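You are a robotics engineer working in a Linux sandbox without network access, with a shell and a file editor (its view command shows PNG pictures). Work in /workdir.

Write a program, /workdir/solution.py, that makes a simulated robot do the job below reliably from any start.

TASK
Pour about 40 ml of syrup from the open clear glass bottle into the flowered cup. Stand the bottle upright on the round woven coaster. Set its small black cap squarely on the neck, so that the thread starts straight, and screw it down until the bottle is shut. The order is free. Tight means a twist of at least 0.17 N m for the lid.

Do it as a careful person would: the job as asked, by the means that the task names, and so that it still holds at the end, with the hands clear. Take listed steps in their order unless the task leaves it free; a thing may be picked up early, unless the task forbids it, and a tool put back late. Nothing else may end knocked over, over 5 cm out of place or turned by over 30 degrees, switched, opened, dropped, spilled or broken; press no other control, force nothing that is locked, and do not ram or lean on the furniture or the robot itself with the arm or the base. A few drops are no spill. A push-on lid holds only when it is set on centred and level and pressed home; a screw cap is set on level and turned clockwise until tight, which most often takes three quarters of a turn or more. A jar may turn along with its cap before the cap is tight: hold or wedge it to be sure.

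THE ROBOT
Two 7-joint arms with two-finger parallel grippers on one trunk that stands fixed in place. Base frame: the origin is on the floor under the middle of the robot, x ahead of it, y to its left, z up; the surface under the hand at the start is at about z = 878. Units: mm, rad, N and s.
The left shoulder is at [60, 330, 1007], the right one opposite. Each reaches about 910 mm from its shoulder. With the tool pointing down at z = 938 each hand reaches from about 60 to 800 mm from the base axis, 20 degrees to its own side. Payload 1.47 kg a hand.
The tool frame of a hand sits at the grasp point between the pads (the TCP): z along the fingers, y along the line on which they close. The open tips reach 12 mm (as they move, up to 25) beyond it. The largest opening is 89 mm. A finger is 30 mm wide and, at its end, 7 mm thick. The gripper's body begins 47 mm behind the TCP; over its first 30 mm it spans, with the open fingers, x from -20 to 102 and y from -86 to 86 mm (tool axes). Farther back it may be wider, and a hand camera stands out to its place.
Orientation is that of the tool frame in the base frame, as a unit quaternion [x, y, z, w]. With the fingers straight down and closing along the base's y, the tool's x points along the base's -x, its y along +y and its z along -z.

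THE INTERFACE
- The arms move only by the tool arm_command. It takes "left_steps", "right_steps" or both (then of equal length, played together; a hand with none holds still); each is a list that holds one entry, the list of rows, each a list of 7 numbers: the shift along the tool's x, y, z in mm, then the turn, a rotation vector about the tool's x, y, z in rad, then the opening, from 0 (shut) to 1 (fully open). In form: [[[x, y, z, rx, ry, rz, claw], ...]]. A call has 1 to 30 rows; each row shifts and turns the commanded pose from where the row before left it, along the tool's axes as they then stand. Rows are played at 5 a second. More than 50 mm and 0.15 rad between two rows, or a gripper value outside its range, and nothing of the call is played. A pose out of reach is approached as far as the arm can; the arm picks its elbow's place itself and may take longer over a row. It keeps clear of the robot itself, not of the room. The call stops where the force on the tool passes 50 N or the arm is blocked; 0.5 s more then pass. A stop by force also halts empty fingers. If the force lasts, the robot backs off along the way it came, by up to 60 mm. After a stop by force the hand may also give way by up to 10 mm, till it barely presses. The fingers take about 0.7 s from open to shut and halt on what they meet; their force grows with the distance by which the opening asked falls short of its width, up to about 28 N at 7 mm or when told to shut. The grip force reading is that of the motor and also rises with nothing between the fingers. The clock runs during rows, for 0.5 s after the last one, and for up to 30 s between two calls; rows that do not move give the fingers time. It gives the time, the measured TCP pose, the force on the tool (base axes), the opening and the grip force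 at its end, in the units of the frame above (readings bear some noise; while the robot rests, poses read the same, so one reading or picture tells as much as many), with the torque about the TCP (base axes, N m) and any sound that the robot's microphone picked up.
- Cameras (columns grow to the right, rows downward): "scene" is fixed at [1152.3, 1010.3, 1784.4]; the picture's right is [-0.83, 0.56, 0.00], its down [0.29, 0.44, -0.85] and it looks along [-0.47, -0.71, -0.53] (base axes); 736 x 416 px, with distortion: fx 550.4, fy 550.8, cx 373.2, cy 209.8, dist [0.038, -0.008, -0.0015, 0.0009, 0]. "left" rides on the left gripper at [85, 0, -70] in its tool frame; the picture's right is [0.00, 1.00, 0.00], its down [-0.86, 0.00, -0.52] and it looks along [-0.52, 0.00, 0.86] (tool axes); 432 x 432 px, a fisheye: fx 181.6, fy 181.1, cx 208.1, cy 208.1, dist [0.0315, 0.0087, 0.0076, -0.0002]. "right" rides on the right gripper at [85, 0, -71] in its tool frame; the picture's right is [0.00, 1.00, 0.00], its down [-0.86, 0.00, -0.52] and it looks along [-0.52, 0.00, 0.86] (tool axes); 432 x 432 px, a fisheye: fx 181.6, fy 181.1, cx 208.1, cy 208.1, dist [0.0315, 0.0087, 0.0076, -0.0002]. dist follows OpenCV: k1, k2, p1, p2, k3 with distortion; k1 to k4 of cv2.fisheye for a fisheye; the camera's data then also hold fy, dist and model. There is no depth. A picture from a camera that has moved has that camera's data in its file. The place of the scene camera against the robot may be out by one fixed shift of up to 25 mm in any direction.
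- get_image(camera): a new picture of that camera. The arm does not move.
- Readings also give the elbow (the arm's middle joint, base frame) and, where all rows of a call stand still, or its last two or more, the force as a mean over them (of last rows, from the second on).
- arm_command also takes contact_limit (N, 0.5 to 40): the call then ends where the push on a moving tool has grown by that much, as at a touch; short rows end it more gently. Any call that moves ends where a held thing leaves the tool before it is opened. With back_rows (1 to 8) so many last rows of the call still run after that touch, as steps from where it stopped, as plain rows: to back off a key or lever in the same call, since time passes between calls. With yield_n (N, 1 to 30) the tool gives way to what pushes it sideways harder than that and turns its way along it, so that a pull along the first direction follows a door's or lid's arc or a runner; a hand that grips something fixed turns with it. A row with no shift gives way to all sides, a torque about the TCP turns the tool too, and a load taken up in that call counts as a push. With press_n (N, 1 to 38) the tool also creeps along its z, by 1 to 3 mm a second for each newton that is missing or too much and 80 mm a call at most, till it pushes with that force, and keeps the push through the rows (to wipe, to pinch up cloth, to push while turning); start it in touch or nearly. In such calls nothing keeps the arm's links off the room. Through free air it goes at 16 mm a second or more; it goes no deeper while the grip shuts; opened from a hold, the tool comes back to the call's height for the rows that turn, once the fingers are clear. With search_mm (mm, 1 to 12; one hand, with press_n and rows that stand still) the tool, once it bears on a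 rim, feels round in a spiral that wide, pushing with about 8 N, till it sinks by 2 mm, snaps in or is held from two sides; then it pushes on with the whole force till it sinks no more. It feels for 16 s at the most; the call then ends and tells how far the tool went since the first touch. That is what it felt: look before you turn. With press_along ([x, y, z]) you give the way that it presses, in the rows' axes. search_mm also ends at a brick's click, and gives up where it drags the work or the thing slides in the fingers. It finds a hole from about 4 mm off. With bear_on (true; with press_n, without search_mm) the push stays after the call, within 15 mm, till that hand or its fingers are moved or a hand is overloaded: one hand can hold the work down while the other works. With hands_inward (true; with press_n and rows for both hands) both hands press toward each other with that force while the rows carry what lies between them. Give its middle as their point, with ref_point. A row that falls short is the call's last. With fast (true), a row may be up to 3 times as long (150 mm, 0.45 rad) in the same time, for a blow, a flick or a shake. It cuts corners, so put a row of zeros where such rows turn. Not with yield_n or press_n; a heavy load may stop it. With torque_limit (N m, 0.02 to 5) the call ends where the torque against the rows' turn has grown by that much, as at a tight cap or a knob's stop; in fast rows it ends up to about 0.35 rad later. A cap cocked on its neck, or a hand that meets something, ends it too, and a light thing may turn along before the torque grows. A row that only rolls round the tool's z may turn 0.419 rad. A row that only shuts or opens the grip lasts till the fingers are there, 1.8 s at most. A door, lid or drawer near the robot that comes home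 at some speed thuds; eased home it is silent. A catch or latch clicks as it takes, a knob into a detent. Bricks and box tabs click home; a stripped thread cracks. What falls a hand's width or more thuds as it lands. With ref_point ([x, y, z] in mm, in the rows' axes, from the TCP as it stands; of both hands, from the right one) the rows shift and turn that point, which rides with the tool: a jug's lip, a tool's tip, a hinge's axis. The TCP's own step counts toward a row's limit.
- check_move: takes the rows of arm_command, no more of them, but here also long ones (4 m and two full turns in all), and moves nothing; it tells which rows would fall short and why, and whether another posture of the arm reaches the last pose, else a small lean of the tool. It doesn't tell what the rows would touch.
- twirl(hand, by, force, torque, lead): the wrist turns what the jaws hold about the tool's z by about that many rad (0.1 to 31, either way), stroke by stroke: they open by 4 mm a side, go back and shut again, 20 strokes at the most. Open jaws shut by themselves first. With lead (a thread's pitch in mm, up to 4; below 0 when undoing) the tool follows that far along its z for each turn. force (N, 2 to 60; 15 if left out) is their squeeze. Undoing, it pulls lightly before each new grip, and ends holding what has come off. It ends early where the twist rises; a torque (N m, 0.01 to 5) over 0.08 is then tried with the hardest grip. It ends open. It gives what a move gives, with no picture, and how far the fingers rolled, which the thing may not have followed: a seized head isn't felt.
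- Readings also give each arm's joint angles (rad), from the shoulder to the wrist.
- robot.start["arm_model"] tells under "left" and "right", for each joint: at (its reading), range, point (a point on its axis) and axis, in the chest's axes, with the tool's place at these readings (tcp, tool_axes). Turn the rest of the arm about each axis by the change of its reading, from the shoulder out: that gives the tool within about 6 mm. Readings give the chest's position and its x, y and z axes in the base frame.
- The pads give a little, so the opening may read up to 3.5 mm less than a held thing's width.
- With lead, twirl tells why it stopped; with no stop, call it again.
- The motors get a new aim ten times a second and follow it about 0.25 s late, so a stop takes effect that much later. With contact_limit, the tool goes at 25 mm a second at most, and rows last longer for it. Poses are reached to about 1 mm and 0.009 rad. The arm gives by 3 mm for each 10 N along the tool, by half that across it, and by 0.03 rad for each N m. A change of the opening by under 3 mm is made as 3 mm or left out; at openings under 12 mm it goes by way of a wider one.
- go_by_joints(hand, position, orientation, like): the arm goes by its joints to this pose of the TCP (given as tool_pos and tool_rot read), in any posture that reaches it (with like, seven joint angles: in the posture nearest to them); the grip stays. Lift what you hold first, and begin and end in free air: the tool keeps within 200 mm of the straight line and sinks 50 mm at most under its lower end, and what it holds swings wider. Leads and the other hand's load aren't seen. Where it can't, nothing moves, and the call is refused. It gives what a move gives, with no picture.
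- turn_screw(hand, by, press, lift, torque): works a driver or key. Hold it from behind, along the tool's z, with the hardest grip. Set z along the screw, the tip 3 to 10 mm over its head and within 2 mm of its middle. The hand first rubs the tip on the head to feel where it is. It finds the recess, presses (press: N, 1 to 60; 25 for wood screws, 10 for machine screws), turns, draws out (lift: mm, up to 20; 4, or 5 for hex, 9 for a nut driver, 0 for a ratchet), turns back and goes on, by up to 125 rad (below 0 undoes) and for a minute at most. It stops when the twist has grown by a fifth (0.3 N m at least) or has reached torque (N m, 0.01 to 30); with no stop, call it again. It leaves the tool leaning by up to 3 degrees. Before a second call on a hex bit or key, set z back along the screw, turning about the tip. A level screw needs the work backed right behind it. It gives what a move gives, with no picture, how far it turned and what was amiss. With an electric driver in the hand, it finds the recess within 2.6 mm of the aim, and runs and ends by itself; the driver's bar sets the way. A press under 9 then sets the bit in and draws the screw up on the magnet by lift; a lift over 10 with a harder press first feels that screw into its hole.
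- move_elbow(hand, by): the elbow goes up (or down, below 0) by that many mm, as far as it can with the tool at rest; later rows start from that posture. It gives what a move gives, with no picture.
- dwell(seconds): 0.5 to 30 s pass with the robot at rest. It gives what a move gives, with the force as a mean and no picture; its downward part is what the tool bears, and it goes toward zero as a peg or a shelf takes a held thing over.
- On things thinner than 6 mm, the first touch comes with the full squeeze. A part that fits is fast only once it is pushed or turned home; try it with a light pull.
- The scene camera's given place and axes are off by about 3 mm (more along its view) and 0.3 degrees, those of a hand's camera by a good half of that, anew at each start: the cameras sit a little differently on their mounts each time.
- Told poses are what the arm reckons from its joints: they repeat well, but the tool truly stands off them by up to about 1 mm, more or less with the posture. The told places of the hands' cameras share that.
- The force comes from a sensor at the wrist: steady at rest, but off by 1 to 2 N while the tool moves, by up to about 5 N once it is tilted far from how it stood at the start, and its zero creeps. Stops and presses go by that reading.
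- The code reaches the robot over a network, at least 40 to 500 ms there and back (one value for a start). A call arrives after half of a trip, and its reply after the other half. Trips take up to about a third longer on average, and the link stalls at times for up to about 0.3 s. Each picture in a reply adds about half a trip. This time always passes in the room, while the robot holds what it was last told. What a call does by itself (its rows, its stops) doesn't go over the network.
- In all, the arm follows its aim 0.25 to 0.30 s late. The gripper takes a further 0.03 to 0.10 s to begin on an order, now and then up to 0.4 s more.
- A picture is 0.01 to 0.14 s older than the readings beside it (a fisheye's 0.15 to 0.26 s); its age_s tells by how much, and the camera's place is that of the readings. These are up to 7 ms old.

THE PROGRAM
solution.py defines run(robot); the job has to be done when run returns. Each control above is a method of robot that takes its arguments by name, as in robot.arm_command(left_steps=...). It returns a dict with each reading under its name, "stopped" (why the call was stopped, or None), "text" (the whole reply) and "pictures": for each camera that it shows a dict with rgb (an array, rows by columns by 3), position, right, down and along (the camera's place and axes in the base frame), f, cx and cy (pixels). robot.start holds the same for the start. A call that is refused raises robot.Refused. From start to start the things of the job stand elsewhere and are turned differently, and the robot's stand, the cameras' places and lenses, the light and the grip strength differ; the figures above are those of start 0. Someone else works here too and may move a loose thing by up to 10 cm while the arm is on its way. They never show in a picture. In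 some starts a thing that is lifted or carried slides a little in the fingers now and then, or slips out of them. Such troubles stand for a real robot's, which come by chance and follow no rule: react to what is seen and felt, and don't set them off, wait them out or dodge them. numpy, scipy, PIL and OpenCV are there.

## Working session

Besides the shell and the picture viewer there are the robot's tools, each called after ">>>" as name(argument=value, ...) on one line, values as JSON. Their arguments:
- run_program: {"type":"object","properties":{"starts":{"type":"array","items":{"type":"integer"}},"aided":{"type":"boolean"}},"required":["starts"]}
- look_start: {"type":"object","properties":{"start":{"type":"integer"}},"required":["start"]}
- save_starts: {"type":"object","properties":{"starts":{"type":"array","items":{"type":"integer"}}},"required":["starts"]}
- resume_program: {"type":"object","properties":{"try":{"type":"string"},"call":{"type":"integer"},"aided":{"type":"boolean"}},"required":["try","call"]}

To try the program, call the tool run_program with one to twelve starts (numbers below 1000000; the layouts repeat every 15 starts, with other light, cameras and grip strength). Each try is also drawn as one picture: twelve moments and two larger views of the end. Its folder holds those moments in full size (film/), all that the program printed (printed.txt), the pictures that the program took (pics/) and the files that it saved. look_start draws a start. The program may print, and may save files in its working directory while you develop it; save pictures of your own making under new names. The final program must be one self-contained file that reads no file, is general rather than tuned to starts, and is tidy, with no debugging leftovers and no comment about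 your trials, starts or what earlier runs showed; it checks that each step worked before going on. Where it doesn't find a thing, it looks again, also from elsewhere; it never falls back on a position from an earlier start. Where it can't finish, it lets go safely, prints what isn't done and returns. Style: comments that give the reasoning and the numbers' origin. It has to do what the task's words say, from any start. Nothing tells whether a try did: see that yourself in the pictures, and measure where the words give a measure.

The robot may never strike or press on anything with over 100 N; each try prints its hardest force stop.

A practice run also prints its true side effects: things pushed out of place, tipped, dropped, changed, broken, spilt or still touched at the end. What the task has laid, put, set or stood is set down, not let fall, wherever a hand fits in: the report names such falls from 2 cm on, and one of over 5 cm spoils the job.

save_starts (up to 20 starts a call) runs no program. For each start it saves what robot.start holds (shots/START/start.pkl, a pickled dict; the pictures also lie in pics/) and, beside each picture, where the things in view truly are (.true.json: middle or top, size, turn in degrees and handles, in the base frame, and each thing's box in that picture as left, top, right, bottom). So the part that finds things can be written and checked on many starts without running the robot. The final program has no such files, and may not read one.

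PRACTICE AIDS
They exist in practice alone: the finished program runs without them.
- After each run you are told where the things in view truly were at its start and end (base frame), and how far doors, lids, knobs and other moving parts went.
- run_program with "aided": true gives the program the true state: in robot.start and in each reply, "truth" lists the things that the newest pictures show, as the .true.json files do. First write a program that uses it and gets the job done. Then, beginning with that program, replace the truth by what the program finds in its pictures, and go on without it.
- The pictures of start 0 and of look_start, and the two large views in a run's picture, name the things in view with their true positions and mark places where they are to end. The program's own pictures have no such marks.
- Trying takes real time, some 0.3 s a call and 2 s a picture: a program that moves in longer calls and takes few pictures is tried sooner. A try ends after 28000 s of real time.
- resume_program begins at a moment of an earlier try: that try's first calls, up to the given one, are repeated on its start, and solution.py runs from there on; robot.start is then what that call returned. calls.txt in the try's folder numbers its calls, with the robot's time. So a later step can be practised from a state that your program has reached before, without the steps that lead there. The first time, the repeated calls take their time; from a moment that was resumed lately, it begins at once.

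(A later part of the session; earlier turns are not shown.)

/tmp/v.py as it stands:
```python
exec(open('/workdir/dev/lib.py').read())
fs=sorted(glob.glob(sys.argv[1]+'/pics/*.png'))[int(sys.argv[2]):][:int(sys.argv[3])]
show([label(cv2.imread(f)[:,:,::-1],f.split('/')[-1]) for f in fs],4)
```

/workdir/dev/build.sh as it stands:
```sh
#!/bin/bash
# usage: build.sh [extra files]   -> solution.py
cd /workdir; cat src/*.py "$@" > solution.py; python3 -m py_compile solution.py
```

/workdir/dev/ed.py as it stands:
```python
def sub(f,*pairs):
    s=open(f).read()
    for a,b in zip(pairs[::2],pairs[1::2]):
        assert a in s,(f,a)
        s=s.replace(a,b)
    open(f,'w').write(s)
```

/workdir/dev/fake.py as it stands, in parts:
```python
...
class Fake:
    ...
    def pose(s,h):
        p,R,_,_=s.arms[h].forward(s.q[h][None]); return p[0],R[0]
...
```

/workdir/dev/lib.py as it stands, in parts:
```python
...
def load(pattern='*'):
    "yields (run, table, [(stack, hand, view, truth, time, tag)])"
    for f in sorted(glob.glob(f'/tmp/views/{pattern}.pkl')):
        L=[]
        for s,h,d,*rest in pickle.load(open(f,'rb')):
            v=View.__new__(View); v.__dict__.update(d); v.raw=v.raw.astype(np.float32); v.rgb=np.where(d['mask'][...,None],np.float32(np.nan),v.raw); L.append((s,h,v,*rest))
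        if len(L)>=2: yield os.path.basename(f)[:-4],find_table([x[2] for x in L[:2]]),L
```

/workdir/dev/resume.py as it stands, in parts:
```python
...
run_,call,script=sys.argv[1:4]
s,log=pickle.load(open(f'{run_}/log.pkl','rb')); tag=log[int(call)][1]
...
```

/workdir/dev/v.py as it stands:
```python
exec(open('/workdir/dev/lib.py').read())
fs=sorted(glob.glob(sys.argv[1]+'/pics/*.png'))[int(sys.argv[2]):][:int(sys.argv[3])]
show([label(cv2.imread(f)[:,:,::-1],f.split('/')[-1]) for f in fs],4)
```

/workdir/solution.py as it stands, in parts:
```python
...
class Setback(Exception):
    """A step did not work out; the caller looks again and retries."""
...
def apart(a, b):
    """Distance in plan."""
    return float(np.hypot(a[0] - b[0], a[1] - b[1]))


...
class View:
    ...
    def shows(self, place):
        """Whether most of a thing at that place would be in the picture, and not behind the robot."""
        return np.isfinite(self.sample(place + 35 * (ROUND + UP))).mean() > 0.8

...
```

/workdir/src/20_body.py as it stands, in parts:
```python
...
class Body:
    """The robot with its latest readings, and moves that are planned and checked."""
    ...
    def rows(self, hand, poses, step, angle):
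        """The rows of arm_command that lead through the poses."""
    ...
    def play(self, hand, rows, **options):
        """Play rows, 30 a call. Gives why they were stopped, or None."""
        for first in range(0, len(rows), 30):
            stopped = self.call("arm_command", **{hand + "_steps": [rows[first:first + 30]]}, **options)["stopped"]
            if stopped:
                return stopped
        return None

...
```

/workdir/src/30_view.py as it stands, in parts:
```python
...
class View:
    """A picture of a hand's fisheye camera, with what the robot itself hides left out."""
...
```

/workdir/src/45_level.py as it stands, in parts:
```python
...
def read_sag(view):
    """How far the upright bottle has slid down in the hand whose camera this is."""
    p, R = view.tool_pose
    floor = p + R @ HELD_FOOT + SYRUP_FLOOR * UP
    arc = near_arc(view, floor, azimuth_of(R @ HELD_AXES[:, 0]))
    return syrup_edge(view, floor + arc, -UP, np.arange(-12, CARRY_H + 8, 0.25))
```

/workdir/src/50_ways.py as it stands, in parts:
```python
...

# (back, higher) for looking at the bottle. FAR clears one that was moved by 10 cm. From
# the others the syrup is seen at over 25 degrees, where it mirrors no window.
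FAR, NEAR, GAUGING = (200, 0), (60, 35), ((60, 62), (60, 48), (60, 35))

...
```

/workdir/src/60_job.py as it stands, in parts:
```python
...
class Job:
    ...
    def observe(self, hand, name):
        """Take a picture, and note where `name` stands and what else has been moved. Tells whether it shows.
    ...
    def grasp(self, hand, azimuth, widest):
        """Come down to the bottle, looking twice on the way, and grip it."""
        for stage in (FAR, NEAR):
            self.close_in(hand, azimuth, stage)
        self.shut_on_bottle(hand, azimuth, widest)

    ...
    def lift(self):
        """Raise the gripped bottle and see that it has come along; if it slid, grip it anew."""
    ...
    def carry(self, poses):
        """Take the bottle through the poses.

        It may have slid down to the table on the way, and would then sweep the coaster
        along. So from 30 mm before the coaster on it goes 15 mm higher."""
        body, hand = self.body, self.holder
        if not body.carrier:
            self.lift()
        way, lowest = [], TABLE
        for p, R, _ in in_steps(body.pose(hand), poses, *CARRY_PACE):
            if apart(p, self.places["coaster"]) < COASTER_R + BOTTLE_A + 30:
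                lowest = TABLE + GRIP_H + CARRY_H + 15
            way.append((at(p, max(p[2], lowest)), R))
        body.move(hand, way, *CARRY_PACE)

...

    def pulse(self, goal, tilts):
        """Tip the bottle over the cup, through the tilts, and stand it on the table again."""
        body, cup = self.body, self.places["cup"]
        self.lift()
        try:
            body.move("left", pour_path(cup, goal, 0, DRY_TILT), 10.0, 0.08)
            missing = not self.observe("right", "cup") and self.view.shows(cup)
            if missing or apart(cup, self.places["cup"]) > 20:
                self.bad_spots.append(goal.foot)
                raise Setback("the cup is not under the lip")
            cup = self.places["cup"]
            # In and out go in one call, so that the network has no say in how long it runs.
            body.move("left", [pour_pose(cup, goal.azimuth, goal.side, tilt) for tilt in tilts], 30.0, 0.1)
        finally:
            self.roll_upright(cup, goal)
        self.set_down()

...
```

View /workdir/pics/s.png

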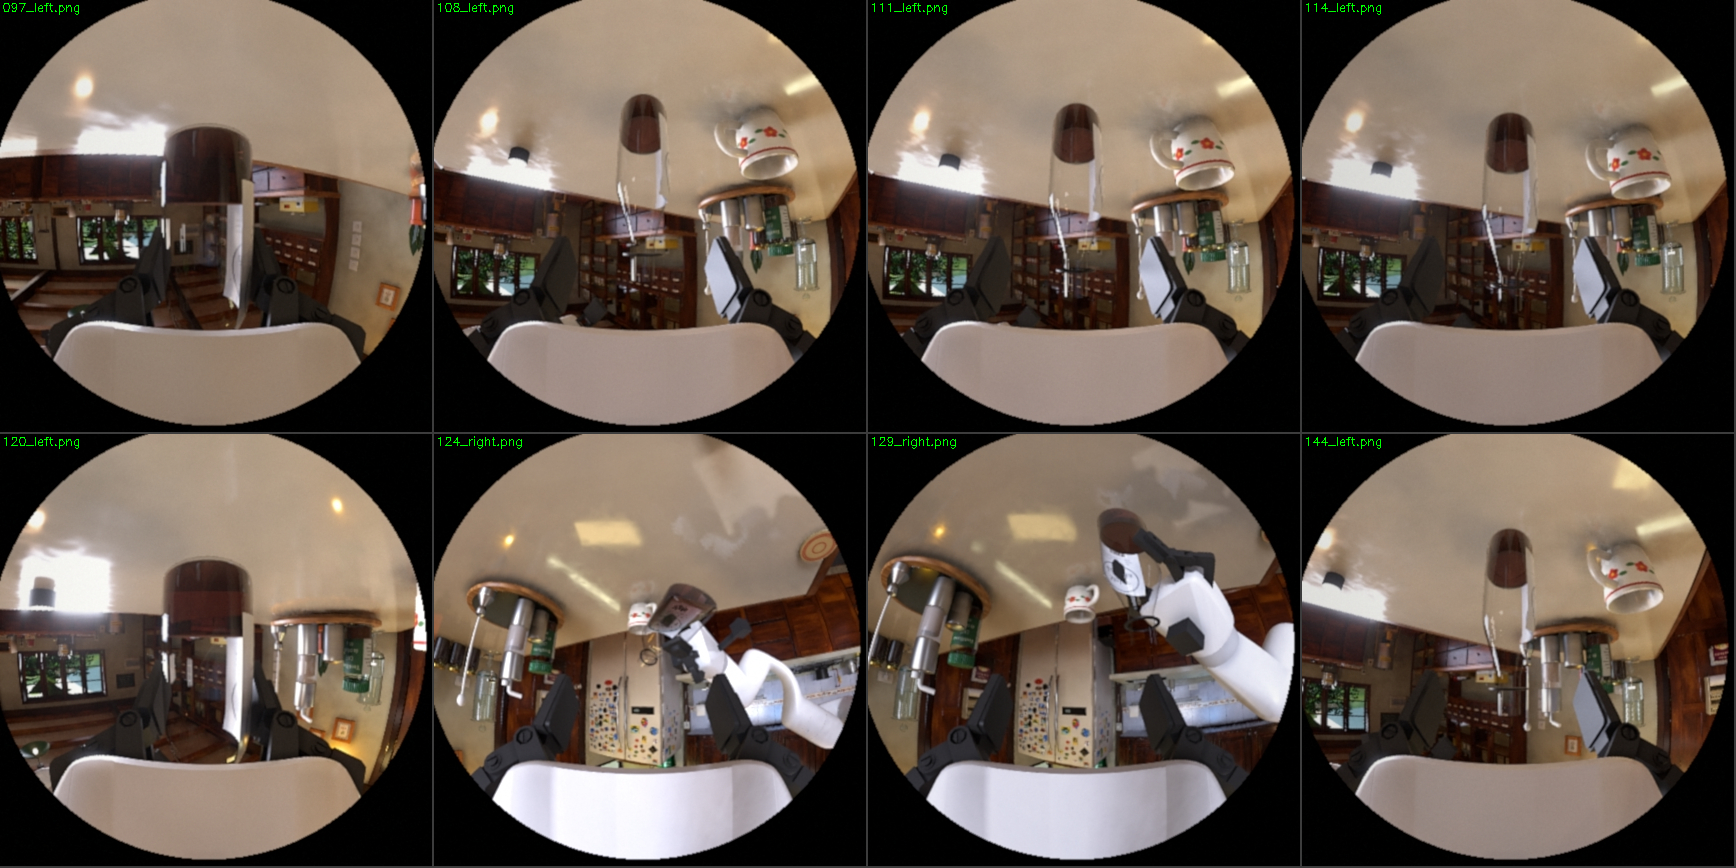

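```bash
cd /workdir; cat > /tmp/e.py <<'EOF'
import sys; sys.path.insert(0,'dev')
from ed import sub
sub('src/50_ways.py',
'''# (back, higher) for looking at the bottle. FAR clears one that was moved by 10 cm. From
# the others the syrup is seen at over 25 degrees, where it mirrors no window.
FAR, NEAR, GAUGING = (200, 0), (60, 35), ((60, 62), (60, 48), (60, 35))''',
'''# (back, higher) for looking at the bottle. FAR clears one that was moved by 10 cm. From
# NEAR and GAUGING the syrup is seen at over 25 degrees, where it mirrors no window.
FAR, MIDWAY, NEAR, GAUGING = (200, 0), (130, 18), (60, 35), ((60, 62), (60, 48), (60, 35))''')
sub('src/60_job.py',
'''looking twice on the way, and grip it."""
        for stage in (FAR, NEAR):''','''seeing every 70 mm that it still stands there, and grip it."""
        for stage in (FAR, MIDWAY, NEAR):''',
'''    def pulse(self, goal, tilts):''','''    def check_cup(self, goal, cup):
        """Give the cup's place as the right hand sees it now, if it is still near `cup`."""
        missing = not self.observe("right", "cup") and self.view.shows(cup)
        if missing or apart(cup, self.places["cup"]) > 20:
            self.bad_spots.append(goal.foot)
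            raise Setback("the cup is not where it was")
        return self.places["cup"]

    def pulse(self, goal, tilts):''',
'''        self.lift()
        try:
''','''        self.lift()
        cup = self.check_cup(goal, cup)  # before the hand swings near it, and again before the syrup runs
        try:
''',
'''            missing = not self.observe("right", "cup") and self.view.shows(cup)
            if missing or apart(cup, self.places["cup"]) > 20:
                self.bad_spots.append(goal.foot)
                raise Setback("the cup is not under the lip")
            cup = self.places["cup"]
''','''            cup = self.check_cup(goal, cup)
''')
EOF
python3 /tmp/e.py; dev/build.sh; awk 'length>120' solution.py | wc -l; grep -n "def check_cup" -A26 solution.py; dev/f2.sh '[0,1]' '[7,8]' '[0]'; cp solution.py /tmp/final_040.py
```

```text
0
1456:    def check_cup(self, goal, cup):
1457-        """Give the cup's place as the right hand sees it now, if it is still near `cup`."""
1458-        missing = not self.observe("right", "cup") and self.view.shows(cup)
1459-        if missing or apart(cup, self.places["cup"]) > 20:
1460-            self.bad_spots.append(goal.foot)
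1461-            raise Setback("the cup is not where it was")
1462-        return self.places["cup"]
1463-
1464-    def pulse(self, goal, tilts):
1465-        """Tip the bottle over the cup, through the tilts, and stand it on the table again."""
1466-        body, cup = self.body, self.places["cup"]
1467-        self.lift()
1468-        cup = self.check_cup(goal, cup)  # before the hand swings near it, and again before the syrup runs
1469-        try:
1470-            body.move("left", pour_path(cup, goal, 0, DRY_TILT), 10.0, 0.08)
1471-            cup = self.check_cup(goal, cup)
1472-            # In and out go in one call, so that the network has no say in how long it runs.
1473-            body.move("left", [pour_pose(cup, goal.azimuth, goal.side, tilt) for tilt in tilts], 30.0, 0.1)
1474-        finally:
1475-            self.roll_upright(cup, goal)
1476-        self.set_down()
1477-
1478-    def pour(self):
1479-        """Pour in short pulses and read the level after each, so as to creep up on the amount."""
1480-        self.look("right", "cup")
1481-        goal = self.bring_bottle(self.pouring_goals)
1482-        planned = self.places["cup"]
0 0 None cpu 13 sim 289 pics 35 5  r90 []  Done.
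1 0 None cpu 16 sim 260 pics 35 5  r90 []  Done.
7 0 None cpu 34 sim 309 pics 41 6  r90 []  Done.
8 0 None cpu 51 sim 335 pics 44 6  r90 []  Done.
```

>>> run_program(starts=[246200,256777,267354,277931,288508,299085,309662,320239,330816,341393,351970,362547])

```text
start 246200: the program ran to its end; ended at 417 s after 222 calls; force stops 0; side effects: none; picture: runs/040_start246200/film.png
truly, at the start (base frame, mm): syrup bottle middle [886.0, -114.0, 971.0], turned 138.0 degrees; floral cup middle [749.0, 176.0, 914.0], turned -148.0 degrees; woven coaster middle [355.0, 168.0, 883.0], turned 62.0 degrees; lid middle [530.0, -100.0, 891.0], turned -90.0 degrees
truly, at the end (base frame, mm): syrup bottle middle [356.0, 167.0, 977.0], turned 41.0 degrees; floral cup middle [749.0, 176.0, 914.0], turned -148.0 degrees; woven coaster middle [355.0, 168.0, 883.0], turned 62.0 degrees; lid middle [356.0, 167.0, 1061.0], turned -16.0 degrees
truly, parts that move: salt mill top turns from 0 (shut) to 360 (open) degrees: 0 at the start, 0 to 0 on the way, 0 at the end; turntable turns from 0 (shut) to 360 (open) degrees: 0 at the start, 0 to 0 on the way, 0 at the end
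0.0 ml poured, 91.6 ml left.
34.1 ml poured, 57.5 ml left.
39.2 ml poured, 52.4 ml left.
The cap is tight after 247 degrees.
Done.

start 256777: the program ran to its end; ended at 438 s after 218 calls; force stops 0; side effects: none; picture: runs/040_start256777/film.png
truly, at the start (base frame, mm): syrup bottle middle [759.0, 76.0, 971.0], turned -123.0 degrees; floral cup middle [659.0, 292.0, 914.0], turned -28.0 degrees; woven coaster middle [476.0, -67.0, 883.0], turned 167.0 degrees
truly, at the end (base frame, mm): syrup bottle middle [482.0, -71.0, 977.0], turned 155.0 degrees; floral cup middle [659.0, 292.0, 914.0], turned -28.0 degrees; woven coaster middle [476.0, -67.0, 883.0], turned 167.0 degrees; lid middle [482.0, -71.0, 1061.0], turned 36.0 degrees
truly, parts that move: salt mill top turns from 0 (shut) to 360 (open) degrees: 0 at the start, 0 to 0 on the way, 0 at the end; turntable turns from 0 (shut) to 360 (open) degrees: 0 at the start, 0 to 0 on the way, 0 at the end
0.0 ml poured, 116.0 ml left.
34.7 ml poured, 81.3 ml left.
38.7 ml poured, 77.3 ml left.
The cap is tight after 228 degrees.
Done.

start 267354: the program ran to its end; ended at 603 s after 321 calls; force stops 0; side effects: syrup bottle tipped; spilled 12 ml or g; something was spilt; picture: runs/040_start267354/film.png
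truly, at the start (base frame, mm): syrup bottle middle [885.0, -90.0, 971.0], turned -99.0 degrees; floral cup middle [697.0, 297.0, 914.0], turned 70.0 degrees; woven coaster middle [417.0, -32.0, 883.0], turned 139.0 degrees
truly, at the end (base frame, mm): syrup bottle middle [680.0, -160.0, 906.0], turned -23.0 degrees; floral cup middle [697.0, 297.0, 914.0], turned 70.0 degrees; woven coaster middle [417.0, -32.0, 883.0], turned 139.0 degrees
truly, parts that move: salt mill top turns from 0 (shut) to 360 (open) degrees: 0 at the start, 0 to 0 on the way, 0 at the end; turntable turns from 0 (shut) to 360 (open) degrees: 0 at the start, 0 to 0 on the way, 0 at the end
Setback: the fingers did not shut well on the bottle.
Setback: the bottle is not where it was.
Setback: the fingers did not shut well on the bottle.
Setback: the bottle is not where it was.
Setback: the fingers did not shut well on the bottle.
Setback: the fingers did not shut well on the bottle.
Setback: the fingers did not shut well on the bottle.
Setback: the fingers did not shut well on the bottle.
Not done: pour the syrup, screw the cap on, stand the bottle on the coaster.

start 277931: the program ran to its end; ended at 373 s after 218 calls; force stops 0; side effects: none; picture: runs/040_start277931/film.png
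truly, at the start (base frame, mm): syrup bottle middle [799.0, -87.0, 971.0], turned -53.0 degrees; floral cup middle [498.0, 144.0, 914.0], turned -166.0 degrees; woven coaster middle [519.0, -114.0, 883.0], turned -146.0 degrees
truly, at the end (base frame, mm): syrup bottle middle [520.0, -112.0, 977.0], turned -130.0 degrees; floral cup middle [498.0, 144.0, 914.0], turned -166.0 degrees; woven coaster middle [519.0, -114.0, 883.0], turned -146.0 degrees; lid middle [520.0, -112.0, 1061.0], turned -5.0 degrees
truly, parts that move: salt mill top turns from 0 (shut) to 360 (open) degrees: 0 at the start, 0 to 0 on the way, 0 at the end; turntable turns from 0 (shut) to 360 (open) degrees: 0 at the start, 0 to 0 on the way, 0 at the end
The bottle slid 22 mm in the fingers.
0.0 ml poured, 99.1 ml left.
The bottle slid 19 mm in the fingers.
35.3 ml poured, 63.8 ml left.
41.7 ml poured, 57.4 ml left.
The bottle slid 26 mm in the fingers.
The cap is tight after 249 degrees.
Done.

start 288508: the program ran to its end; ended at 353 s after 187 calls; force stops 0; side effects: none; picture: runs/040_start288508/film.png
truly, at the start (base frame, mm): syrup bottle middle [681.0, -244.0, 971.0], turned 3.0 degrees; floral cup middle [575.0, 231.0, 914.0], turned -121.0 degrees; woven coaster middle [411.0, -164.0, 883.0], turned 100.0 degrees; lid middle [580.0, -150.0, 891.0], turned -90.0 degrees
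truly, at the end (base frame, mm): syrup bottle middle [413.0, -169.0, 977.0], turned -35.0 degrees; floral cup middle [575.0, 231.0, 914.0], turned -121.0 degrees; woven coaster middle [411.0, -164.0, 883.0], turned 100.0 degrees; lid middle [413.0, -169.0, 1061.0], turned 8.0 degrees
truly, parts that move: salt mill top turns from 0 (shut) to 360 (open) degrees: 0 at the start, 0 to 0 on the way, 0 at the end
0.0 ml poured, 90.0 ml left.
31.9 ml poured, 58.1 ml left.
38.5 ml poured, 51.5 ml left.
The cap is tight after 241 degrees.
Done.

start 299085: the program ran to its end; ended at 502 s after 225 calls; force stops 0; side effects: none; picture: runs/040_start299085/film.png
truly, at the start (base frame, mm): syrup bottle middle [902.0, 121.0, 971.0], turned -55.0 degrees; floral cup middle [458.0, 348.0, 914.0], turned 83.0 degrees; woven coaster middle [361.0, -11.0, 883.0], turned 139.0 degrees; lid middle [530.0, 0.0, 891.0], turned -90.0 degrees
truly, at the end (base frame, mm): syrup bottle middle [360.0, -15.0, 977.0], turned -65.0 degrees; floral cup middle [458.0, 348.0, 914.0], turned 83.0 degrees; woven coaster middle [361.0, -11.0, 883.0], turned 139.0 degrees; lid middle [360.0, -15.0, 1061.0], turned 10.0 degrees
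truly, parts that move: salt mill top turns from 0 (shut) to 360 (open) degrees: 0 at the start, 0 to 0 on the way, 0 at the end; turntable turns from 0 (shut) to 360 (open) degrees: 0 at the start, 0 to 0 on the way, 0 at the end
0.0 ml poured, 120.6 ml left.
34.1 ml poured, 86.5 ml left.
39.8 ml poured, 80.8 ml left.
The cap is tight after 231 degrees.
Done.

start 309662: the program ran to its end; ended at 386 s after 214 calls; force stops 0; side effects: none; picture: runs/040_start309662/film.png
truly, at the start (base frame, mm): syrup bottle middle [856.0, -224.0, 971.0], turned -128.0 degrees; floral cup middle [665.0, 177.0, 914.0], turned 126.0 degrees; woven coaster middle [467.0, -85.0, 883.0], turned 22.0 degrees; lid middle [630.0, -200.0, 891.0], turned -90.0 degrees
truly, at the end (base frame, mm): syrup bottle middle [468.0, -84.0, 977.0], turned 155.0 degrees; floral cup middle [665.0, 177.0, 914.0], turned 126.0 degrees; woven coaster middle [467.0, -85.0, 883.0], turned 22.0 degrees; lid middle [468.0, -84.0, 1061.0], turned 33.0 degrees
truly, parts that move: salt mill top turns from 0 (shut) to 360 (open) degrees: 0 at the start, 0 to 0 on the way, 0 at the end; turntable turns from 0 (shut) to 360 (open) degrees: 0 at the start, 0 to 0 on the way, 0 at the end
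0.0 ml poured, 102.5 ml left.
37.3 ml poured, 65.2 ml left.
38.9 ml poured, 63.6 ml left.
The cap is tight after 252 degrees.
Done.

start 320239: the program ran to its end; ended at 584 s after 309 calls; force stops 0; side effects: none; picture: runs/040_start320239/film.png
truly, at the start (base frame, mm): syrup bottle middle [832.0, 92.0, 971.0], turned -126.0 degrees; floral cup middle [575.0, 110.0, 914.0], turned 125.0 degrees; woven coaster middle [374.0, 65.0, 883.0], turned -99.0 degrees
truly, at the end (base frame, mm): syrup bottle middle [377.0, 68.0, 977.0], turned -100.0 degrees; floral cup middle [575.0, 110.0, 914.0], turned 125.0 degrees; woven coaster middle [374.0, 65.0, 883.0], turned -99.0 degrees; lid middle [377.0, 68.0, 1061.0], turned -8.0 degrees
truly, parts that move: salt mill top turns from 0 (shut) to 360 (open) degrees: 0 at the start, 0 to 0 on the way, 0 at the end; turntable turns from 0 (shut) to 360 (open) degrees: 0 at the start, 0 to 0 on the way, 0 at the end
The bottle slid 22 mm in the fingers.
The bottle slid 23 mm in the fingers.
The bottle slid 24 mm in the fingers.
0.0 ml poured, 88.1 ml left.
The bottle slid 22 mm in the fingers.
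The bottle slid 22 mm in the fingers.
The bottle slid 19 mm in the fingers.
33.3 ml poured, 54.8 ml left.
37.4 ml poured, 50.7 ml left.
37.7 ml poured, 50.4 ml left.
The cap is tight after 242 degrees.
Done.

start 330816: the program ran to its end; ended at 340 s after 186 calls; force stops 0; side effects: none; picture: runs/040_start330816/film.png
truly, at the start (base frame, mm): syrup bottle middle [494.0, -184.0, 971.0], turned -52.0 degrees; floral cup middle [697.0, 186.0, 914.0], turned 41.0 degrees; woven coaster middle [515.0, 24.0, 883.0], turned 5.0 degrees; lid middle [580.0, -200.0, 891.0], turned -90.0 degrees
truly, at the end (base frame, mm): syrup bottle middle [516.0, 23.0, 977.0], turned -26.0 degrees; floral cup middle [697.0, 186.0, 914.0], turned 41.0 degrees; woven coaster middle [515.0, 24.0, 883.0], turned 5.0 degrees; lid middle [516.0, 23.0, 1061.0], turned 30.0 degrees
truly, parts that move: salt mill top turns from 0 (shut) to 360 (open) degrees: 0 at the start, 0 to 0 on the way, 0 at the end
0.0 ml poured, 105.9 ml left.
35.5 ml poured, 70.5 ml left.
41.3 ml poured, 64.6 ml left.
The cap is tight after 210 degrees.
Done.

start 341393: the program ran to its end; ended at 466 s after 232 calls; force stops 0; side effects: none; picture: runs/040_start341393/film.png
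truly, at the start (base frame, mm): syrup bottle middle [771.0, -39.0, 971.0], turned -71.0 degrees; floral cup middle [678.0, 75.0, 914.0], turned 99.0 degrees; woven coaster middle [347.0, -55.0, 883.0], turned 137.0 degrees; lid middle [530.0, -100.0, 891.0], turned -90.0 degrees
truly, at the end (base frame, mm): syrup bottle middle [349.0, -57.0, 977.0], turned -55.0 degrees; floral cup middle [678.0, 75.0, 914.0], turned 99.0 degrees; woven coaster middle [347.0, -55.0, 883.0], turned 137.0 degrees; lid middle [349.0, -57.0, 1061.0], turned 10.0 degrees
truly, parts that move: salt mill top turns from 0 (shut) to 360 (open) degrees: 0 at the start, 0 to 0 on the way, 0 at the end; turntable turns from 0 (shut) to 360 (open) degrees: 0 at the start, 0 to 0 on the way, 0 at the end
0.0 ml poured, 90.4 ml left.
34.7 ml poured, 55.7 ml left.
39.0 ml poured, 51.5 ml left.
The bottle slid 18 mm in the fingers.
The cap is tight after 229 degrees.
Done.

start 351970: the program ran to its end; ended at 438 s after 223 calls; force stops 0; side effects: none; picture: runs/040_start351970/film.png
truly, at the start (base frame, mm): syrup bottle middle [683.0, -347.0, 971.0], turned -133.0 degrees; floral cup middle [589.0, 69.0, 914.0], turned -60.0 degrees; woven coaster middle [392.0, -112.0, 883.0], turned 84.0 degrees; lid middle [580.0, -200.0, 891.0], turned -90.0 degrees
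truly, at the end (base frame, mm): syrup bottle middle [393.0, -112.0, 977.0], turned 132.0 degrees; floral cup middle [589.0, 69.0, 914.0], turned -60.0 degrees; woven coaster middle [392.0, -112.0, 883.0], turned 84.0 degrees; lid middle [393.0, -112.0, 1061.0], turned 7.0 degrees
0.0 ml poured, 87.7 ml left.
37.3 ml poured, 50.4 ml left.
39.7 ml poured, 48.0 ml left.
The cap is tight after 239 degrees.
Done.

start 362547: the program ran to its end; ended at 406 s after 200 calls; force stops 0; side effects: none; picture: runs/040_start362547/film.png
truly, at the start (base frame, mm): syrup bottle middle [779.0, -60.0, 971.0], turned 80.0 degrees; floral cup middle [677.0, 31.0, 914.0], turned 0.0 degrees; woven coaster middle [412.0, -125.0, 883.0], turned -135.0 degrees; lid middle [580.0, -150.0, 891.0], turned -90.0 degrees
truly, at the end (base frame, mm): syrup bottle middle [414.0, -127.0, 977.0], turned 54.0 degrees; floral cup middle [677.0, 31.0, 914.0], turned 0.0 degrees; woven coaster middle [412.0, -125.0, 883.0], turned -135.0 degrees; lid middle [414.0, -127.0, 1061.0], turned -5.0 degrees
truly, parts that move: salt mill top turns from 0 (shut) to 360 (open) degrees: 0 at the start, 0 to 0 on the way, 0 at the end; turntable turns from 0 (shut) to 360 (open) degrees: 0 at the start, 0 to 0 on the way, 0 at the end
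0.0 ml poured, 117.3 ml left.
38.6 ml poured, 78.7 ml left.
The cap is tight after 250 degrees.
Done.
```

View /workdir/runs/040_start267354/film.png

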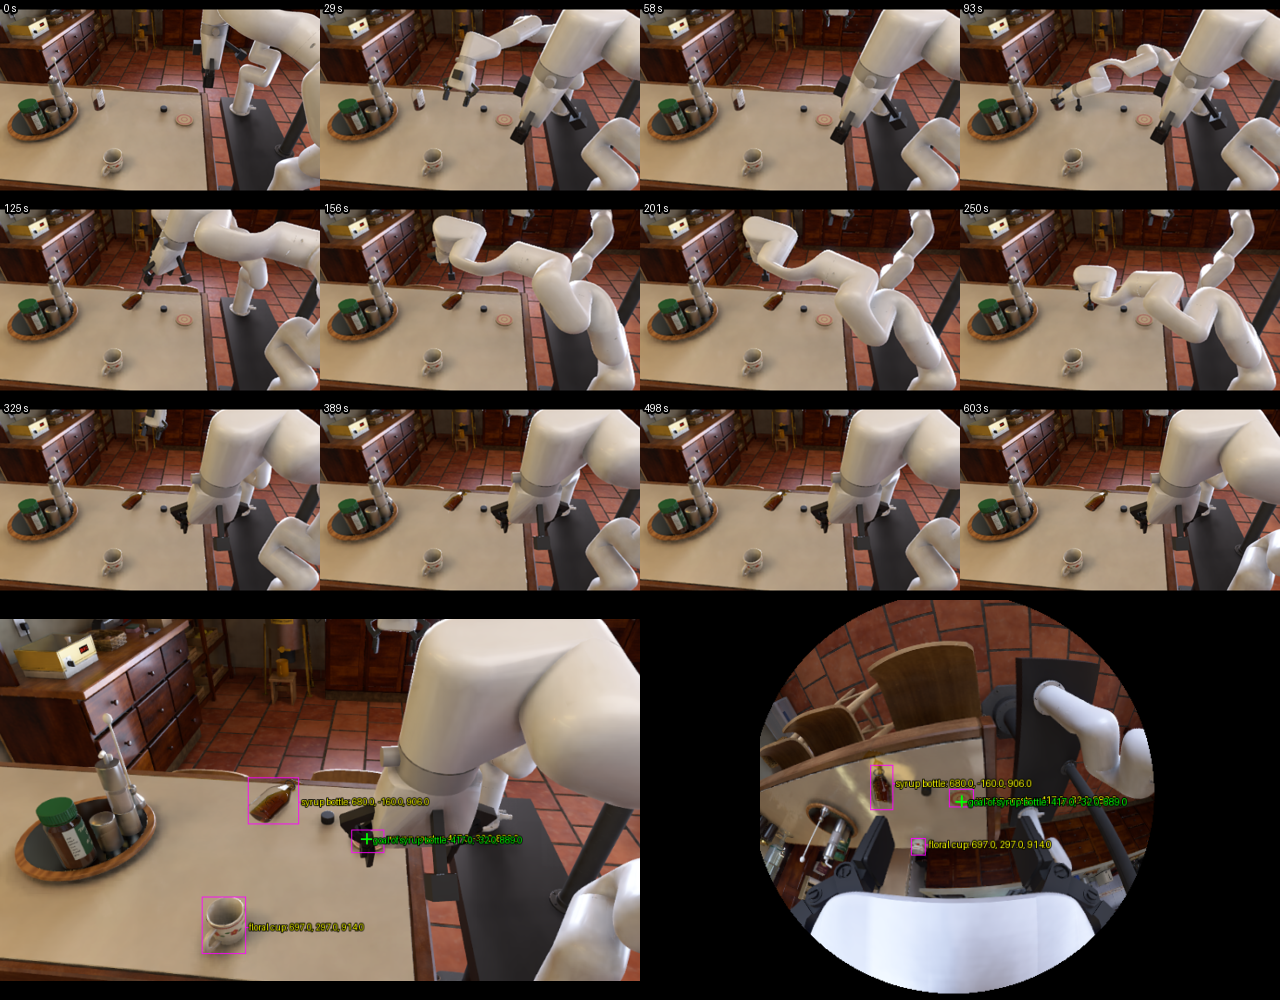

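```bash
cd /workdir; ls runs/040_start267354/pics/*.png | xargs -n1 basename | tr '\n' ' ' | sed 's/.png//g'; echo; sed -n 1,90p runs/040_start267354/calls.txt | paste - - - - -; python3 dev/v.py runs/040_start267354 6 12
```

```text
000_left 000_right 000_scene 006_left 012_right 020_right 025_right 032_right 044_right 048_right 051_right 058_right 068_right 072_right 077_right 082_left 089_right 096_right 101_right 109_left 112_left 116_left 127_right 132_right 136_right 144_left 147_left 150_left 161_right 165_right 170_right 177_left 181_left 184_left 195_right 200_right 205_right 213_right 218_right 222_right 229_right 240_left 243_left 246_left 257_right 261_right 268_right 278_right 281_right 284_right 292_right 299_right 305_right 315_left 318_left 322_left 332_right 337_right 342_right 350_right 353_right 356_right 
1 6.6 s go_by_joints	2 6.7 s check_move	3 7.5 s arm_command	4 8.6 s dwell	5 8.7 s get_image
6 15.2 s go_by_joints	7 15.3 s check_move	8 16.2 s arm_command	9 17.2 s dwell	10 17.3 s get_image
11 22.2 s check_move	12 24.4 s arm_command	13 25.7 s check_move	14 29.0 s arm_command	15 30.1 s dwell
16 30.2 s get_image	17 31.6 s check_move	18 34.8 s arm_command	19 35.9 s dwell	20 36.0 s get_image
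21 39.4 s arm_command	22 46.0 s go_by_joints	23 46.1 s check_move	24 48.4 s arm_command	25 49.4 s dwell
26 49.5 s get_image	27 52.6 s arm_command	28 57.8 s go_by_joints	29 57.9 s check_move	30 58.8 s arm_command
31 81.5 s go_by_joints	32 81.5 s check_move	33 83.4 s arm_command	34 84.5 s dwell	35 84.5 s get_image
36 86.5 s arm_command	37 87.6 s dwell	38 87.6 s get_image	39 89.6 s arm_command	40 90.7 s dwell
41 90.8 s get_image	42 93.2 s arm_command	43 94.8 s arm_command	44 94.9 s check_move	45 96.2 s arm_command
46 97.2 s dwell	47 97.3 s get_image	48 103.9 s arm_command	49 105.1 s arm_command	50 106.1 s arm_command
51 107.8 s arm_command	52 109.2 s check_move	53 111.0 s arm_command	54 112.1 s dwell	55 112.2 s get_image
56 114.1 s check_move	57 115.0 s arm_command	58 116.1 s dwell	59 116.2 s get_image	60 118.2 s check_move
61 119.2 s arm_command	62 120.3 s dwell	63 120.4 s get_image	64 121.2 s check_move	65 124.1 s arm_command
66 125.2 s dwell	67 125.2 s get_image	68 127.0 s arm_command	69 132.7 s go_by_joints	70 132.8 s check_move
71 133.6 s arm_command	72 134.7 s dwell	73 134.7 s get_image	74 137.3 s check_move	75 140.1 s arm_command
76 141.4 s check_move	77 143.4 s arm_command	78 144.5 s dwell	79 144.5 s get_image	80 146.4 s check_move
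81 148.2 s arm_command	82 149.3 s dwell	83 149.4 s get_image	84 151.1 s check_move	85 153.3 s arm_command
86 156.3 s go_by_joints	87 156.4 s check_move	88 159.1 s arm_command	89 160.2 s dwell	90 160.3 s get_image
```

View /workdir/pics/s.png

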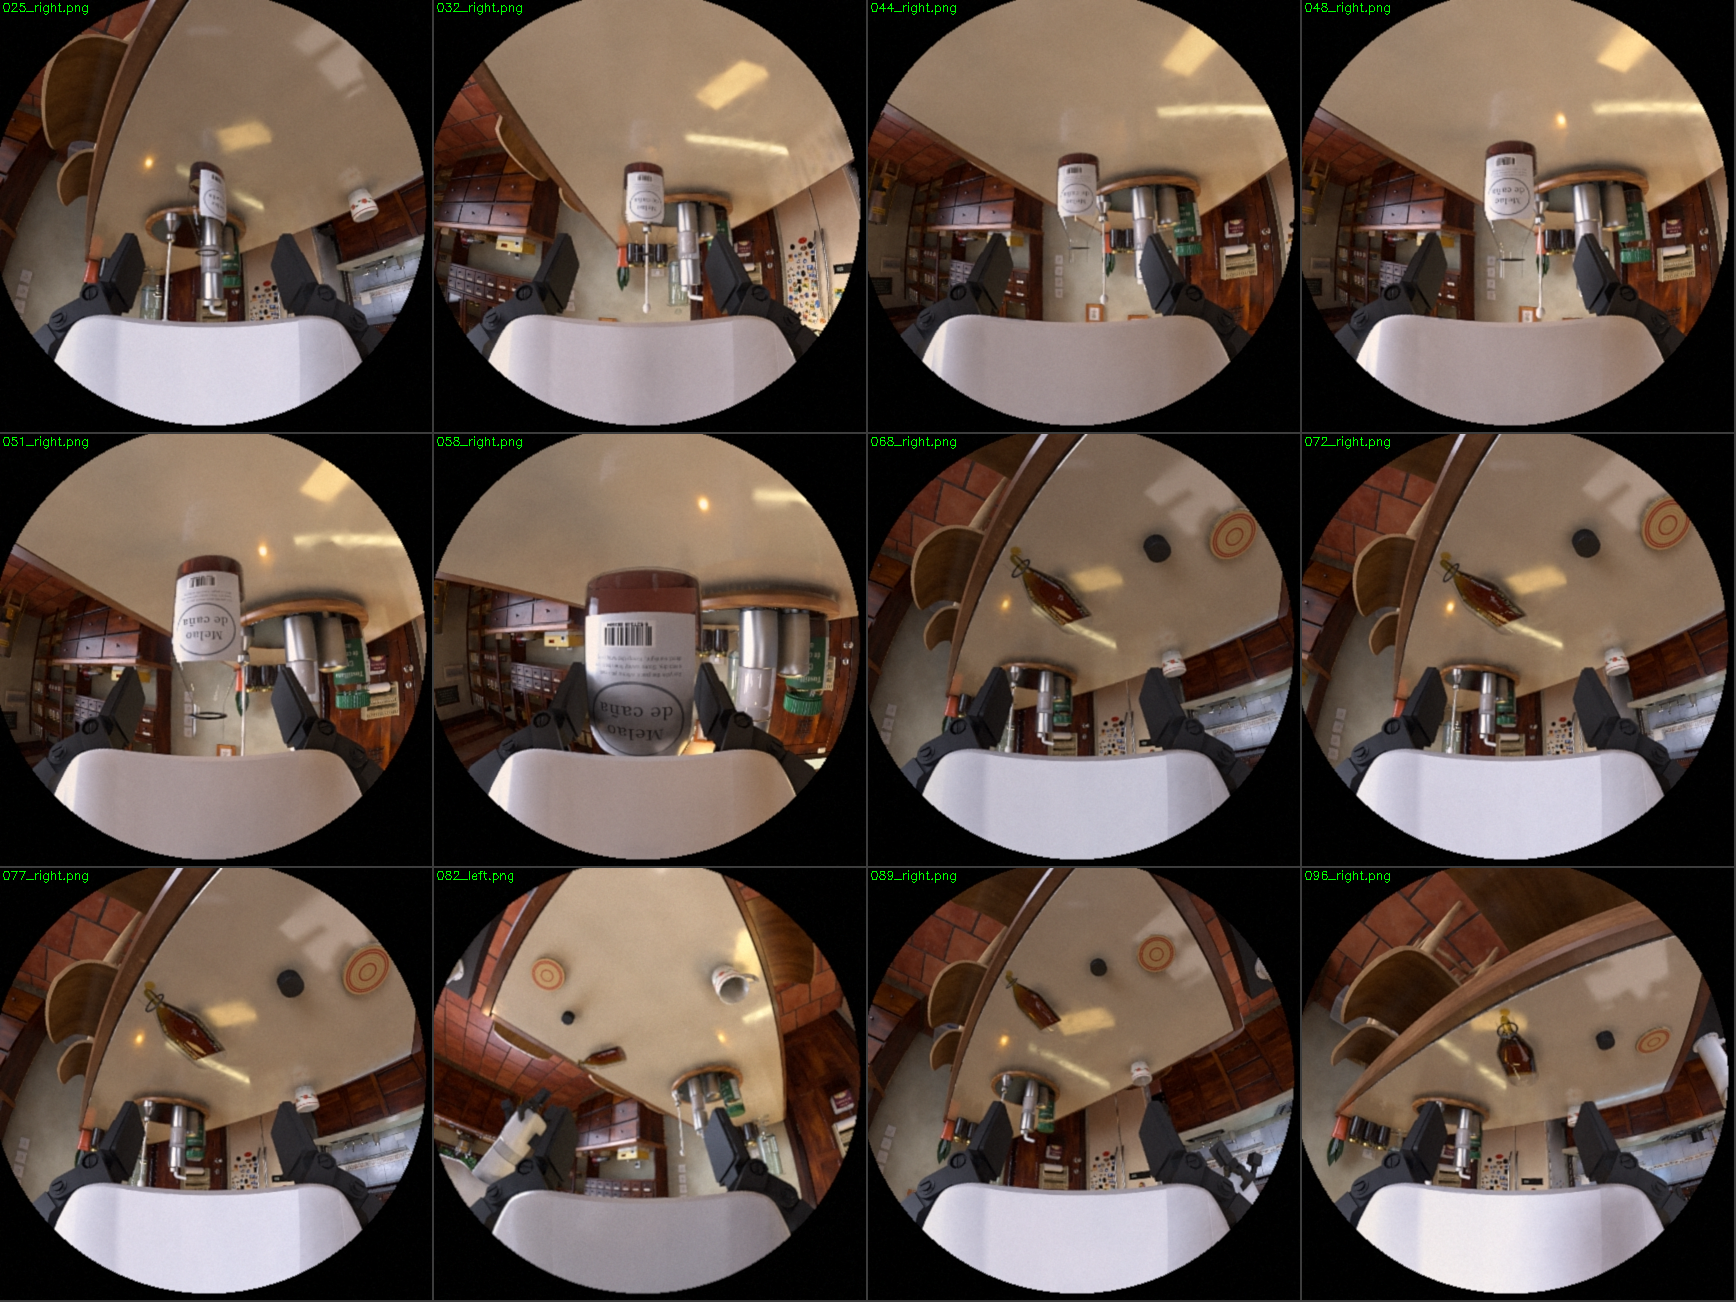

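```bash
cd /workdir; cat dev/resume.py; cat > dev/x7.py <<'EOF'

def run(robot):
    b=Body(robot); s=robot.start
    print({k:v for k,v in s.items() if k.startswith('right') or k in('time','stopped')})
    r=b.call('dwell',seconds=0.5); print({k:v for k,v in r.items() if k.startswith('right')})
    for c in ('right','left','scene'):
        r=b.call('get_image',camera=c); print([t for t in r.get('truth',[]) if 'bottle' in t['name']])
EOF
dev/build.sh dev/x7.py
```

```text
"resume.py RUN CALL script.py [extras]: solution.py that goes on from a call of a logged run; script defines go(job)"
exec(open('/workdir/dev/lib.py').read())
run_,call,script=sys.argv[1:4]
s,log=pickle.load(open(f'{run_}/log.pkl','rb')); tag=log[int(call)][1]
table=find_table([v[2] for v in views_of(run_)[:2]])
src=''.join(open(f).read() for f in sorted(glob.glob('src/*.py')))
src+=f'''
def run(robot):
    robot.start={{**robot.start,'arm_model':{s['arm_model']!r}}}
    job=Job(robot); job.table=Table(*{[float(x) for x in table]!r}); job.places.update({{k:np.array(v) for k,v in { {k:v.tolist() for k,v in tag[2].items()}!r}.items()}})
    b=job.body; b.carrier={tag[1]!r}
    for h in HANDS:
        shut=b.now[h+'_finger_force']>10; b.claw[h]=0.0 if shut else min(b.width(h)/88,1.0)
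        if shut and b.width(h)>42: job.holder=h
    go(job)
'''
for f in ['dev/logger.py',*sys.argv[4:],script]: src+=open(f).read()
open('solution.py','w').write(src); print(tag[0],tag[1:],table)
```

>>> resume_program(try="040_start267354", call=48, aided=true)

```text
start 267354: the program ran to its end; ended at 105 s after 4 calls; force stops 0; side effects: syrup bottle is still touched; picture: runs/041_start267354/film.png
truly, at the start (base frame, mm): syrup bottle middle [885.0, -90.0, 971.0], turned -99.0 degrees; floral cup middle [697.0, 297.0, 914.0], turned 70.0 degrees; woven coaster middle [417.0, -32.0, 883.0], turned 139.0 degrees
truly, at the end (base frame, mm): syrup bottle middle [711.0, -95.0, 971.0], turned -11.0 degrees; floral cup middle [697.0, 297.0, 914.0], turned 70.0 degrees; woven coaster middle [417.0, -32.0, 883.0], turned 139.0 degrees; lid middle [530.0, -100.0, 891.0], turned -90.0 degrees; salt mill middle [1020.0, 22.0, 976.0], turned -90.0 degrees; egg topper middle [1053.0, -77.0, 1043.0], turned -90.0 degrees; salt mill top middle [1020.0, 22.0, 1078.0], turned to 0.0 degrees (shut 0.0, open 360.0); cinnamon shaker middle [1038.0, 81.0, 952.0], turned -90.0 degrees
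truly, parts that move: salt mill top turns from 0 (shut) to 360 (open) degrees: 0 at the start, 0 to 0 on the way, 0 at the end; turntable turns from 0 (shut) to 360 (open) degrees: 0 at the start, 0 to 0 on the way, 0 at the end
{'stopped': None, 'time': 103.9, 'right_tool_pos': [702.8, -111.1, 980.0], 'right_tool_rot': [-0.44, 0.747, 0.248, 0.433], 'right_contact_force': [2.3, -1.0, 1.0], 'right_wrist_torque': [-0.09, -0.15, -0.04], 'right_grip_width': 70.7, 'right_finger_force': 24.8, 'right_joint angles': [-0.017, 0.85, 0.005, 1.136, -1.941, -0.946, -1.74], 'right_elbow': [314.9, -334.0, 1161.0], "right joints allow a turn about the tool's z of": [4.712, -1.396]}
{'right_tool_pos': [702.7, -111.1, 979.9], 'right_tool_rot': [-0.439, 0.746, 0.249, 0.434], 'right_contact_force': [2.6, -1.7, 2.6], 'right_mean force': [2.32, -1.53, 2.23], 'right_wrist_torque': [-0.09, -0.17, -0.04], 'right_grip_width': 70.7, 'right_finger_force': 23.9, 'right_joint angles': [-0.019, 0.85, 0.005, 1.138, -1.939, -0.944, -1.744], 'right_elbow': [314.9, -334.0, 1161.0]}
[{'name': 'syrup bottle', 'centre': [711.0, -95.0, 971.0], 'size': [75.0, 52.0, 183.0], 'yaw': -11.0, 'tilt': 25, 'foot_top_z': [873.0, 1070.0]}]
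[{'name': 'syrup bottle', 'centre': [711.0, -95.0, 971.0], 'size': [75.0, 52.0, 183.0], 'yaw': -11.0, 'tilt': 25, 'foot_top_z': [873.0, 1070.0]}]
[{'name': 'syrup bottle', 'centre': [711.0, -95.0, 971.0], 'size': [75.0, 52.0, 183.0], 'yaw': -11.0, 'tilt': 25, 'foot_top_z': [873.0, 1070.0]}]
```

```bash
cd /workdir; dev/build.sh; python3 dev/v.py runs/041_start267354 0 8; ls runs/041_start267354/pics; sed -n 1,166p src/10_arm.py | grep -n "LOADED\|BOTTLE_BALLS" | head
```

```text
063_right.json
063_right.png
064_left.json
064_left.png
065_scene.json
065_scene.png
17:BOTTLE_BALLS = np.array([(*(HELD_FOOT + HELD_AXES[:, 2] * h), r)
97:FREE, CLOSE, LOADED = range(3)  # an obstacle; about to be gripped; riding in the hand
137:        load = tcp[:, None] + BOTTLE_BALLS[:, :3] @ tool.transpose(0, 2, 1)
138:        return np.where(modes == LOADED, np.minimum(gap, gap_to_posts(load, BOTTLE_BALLS[:, 3], self.things)), gap)
```

View /workdir/pics/s.png

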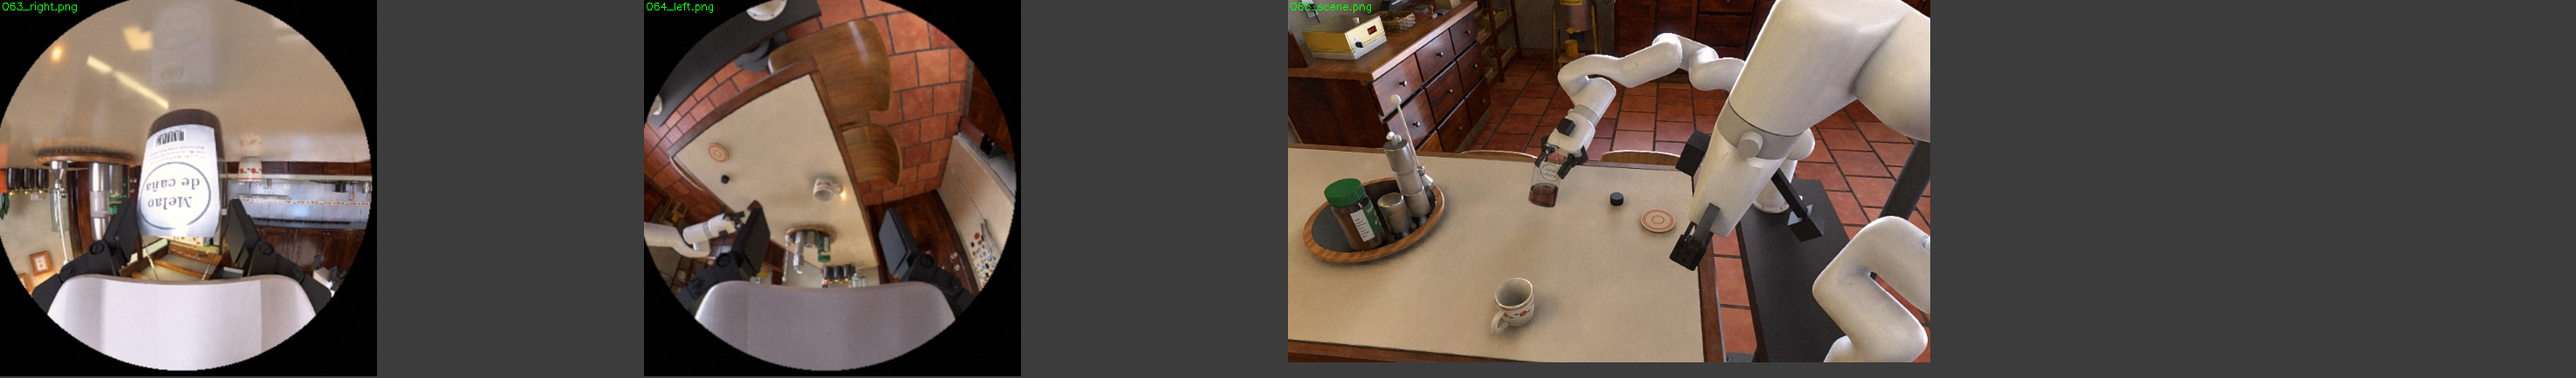

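```bash
cd /workdir; cat > dev/x7.py <<'EOF'

def run(robot):
    robot.start={**robot.start,'arm_model':ARM}
    b=Body(robot); b.claw['right']=0.0; h='right'
    def show(t):
        n=b.now; r=b.call('dwell',seconds=0.5); v=b.call('get_image',camera=h)
        print(t,n['time'],n[h+'_tool_pos'],n[h+'_contact_force'],r[h+'_mean force'],r[h+'_grip_width'],'sag %.1f'%read_sag(View(v['pictures'][h],b.pose(h))),[(t['centre'],t.get('tilt')) for t in v.get('truth',[]) if 'bottle' in t['name']])
    print(b.now[h+'_contact_force'])
    goal=(np.array([702.8,-111.1,980.0]),Rotation.from_quat([-0.44,0.747,0.248,0.433]).as_matrix()); start=b.pose(h)
    for k in range(5):
        s=b.play(h,b.rows(h,[goal],5.0,0.03),contact_limit=2.0); show(s)
        if not s: break
EOF
python3 - <<'EOF'
import pickle
s=pickle.load(open('/workdir/shots/9/start.pkl','rb'))
open('/workdir/dev/arm9.py','w').write('\nARM=%r\n'%s['arm_model'])
EOF
dev/build.sh dev/arm9.py dev/x7.py
```

```text
(no output)
```

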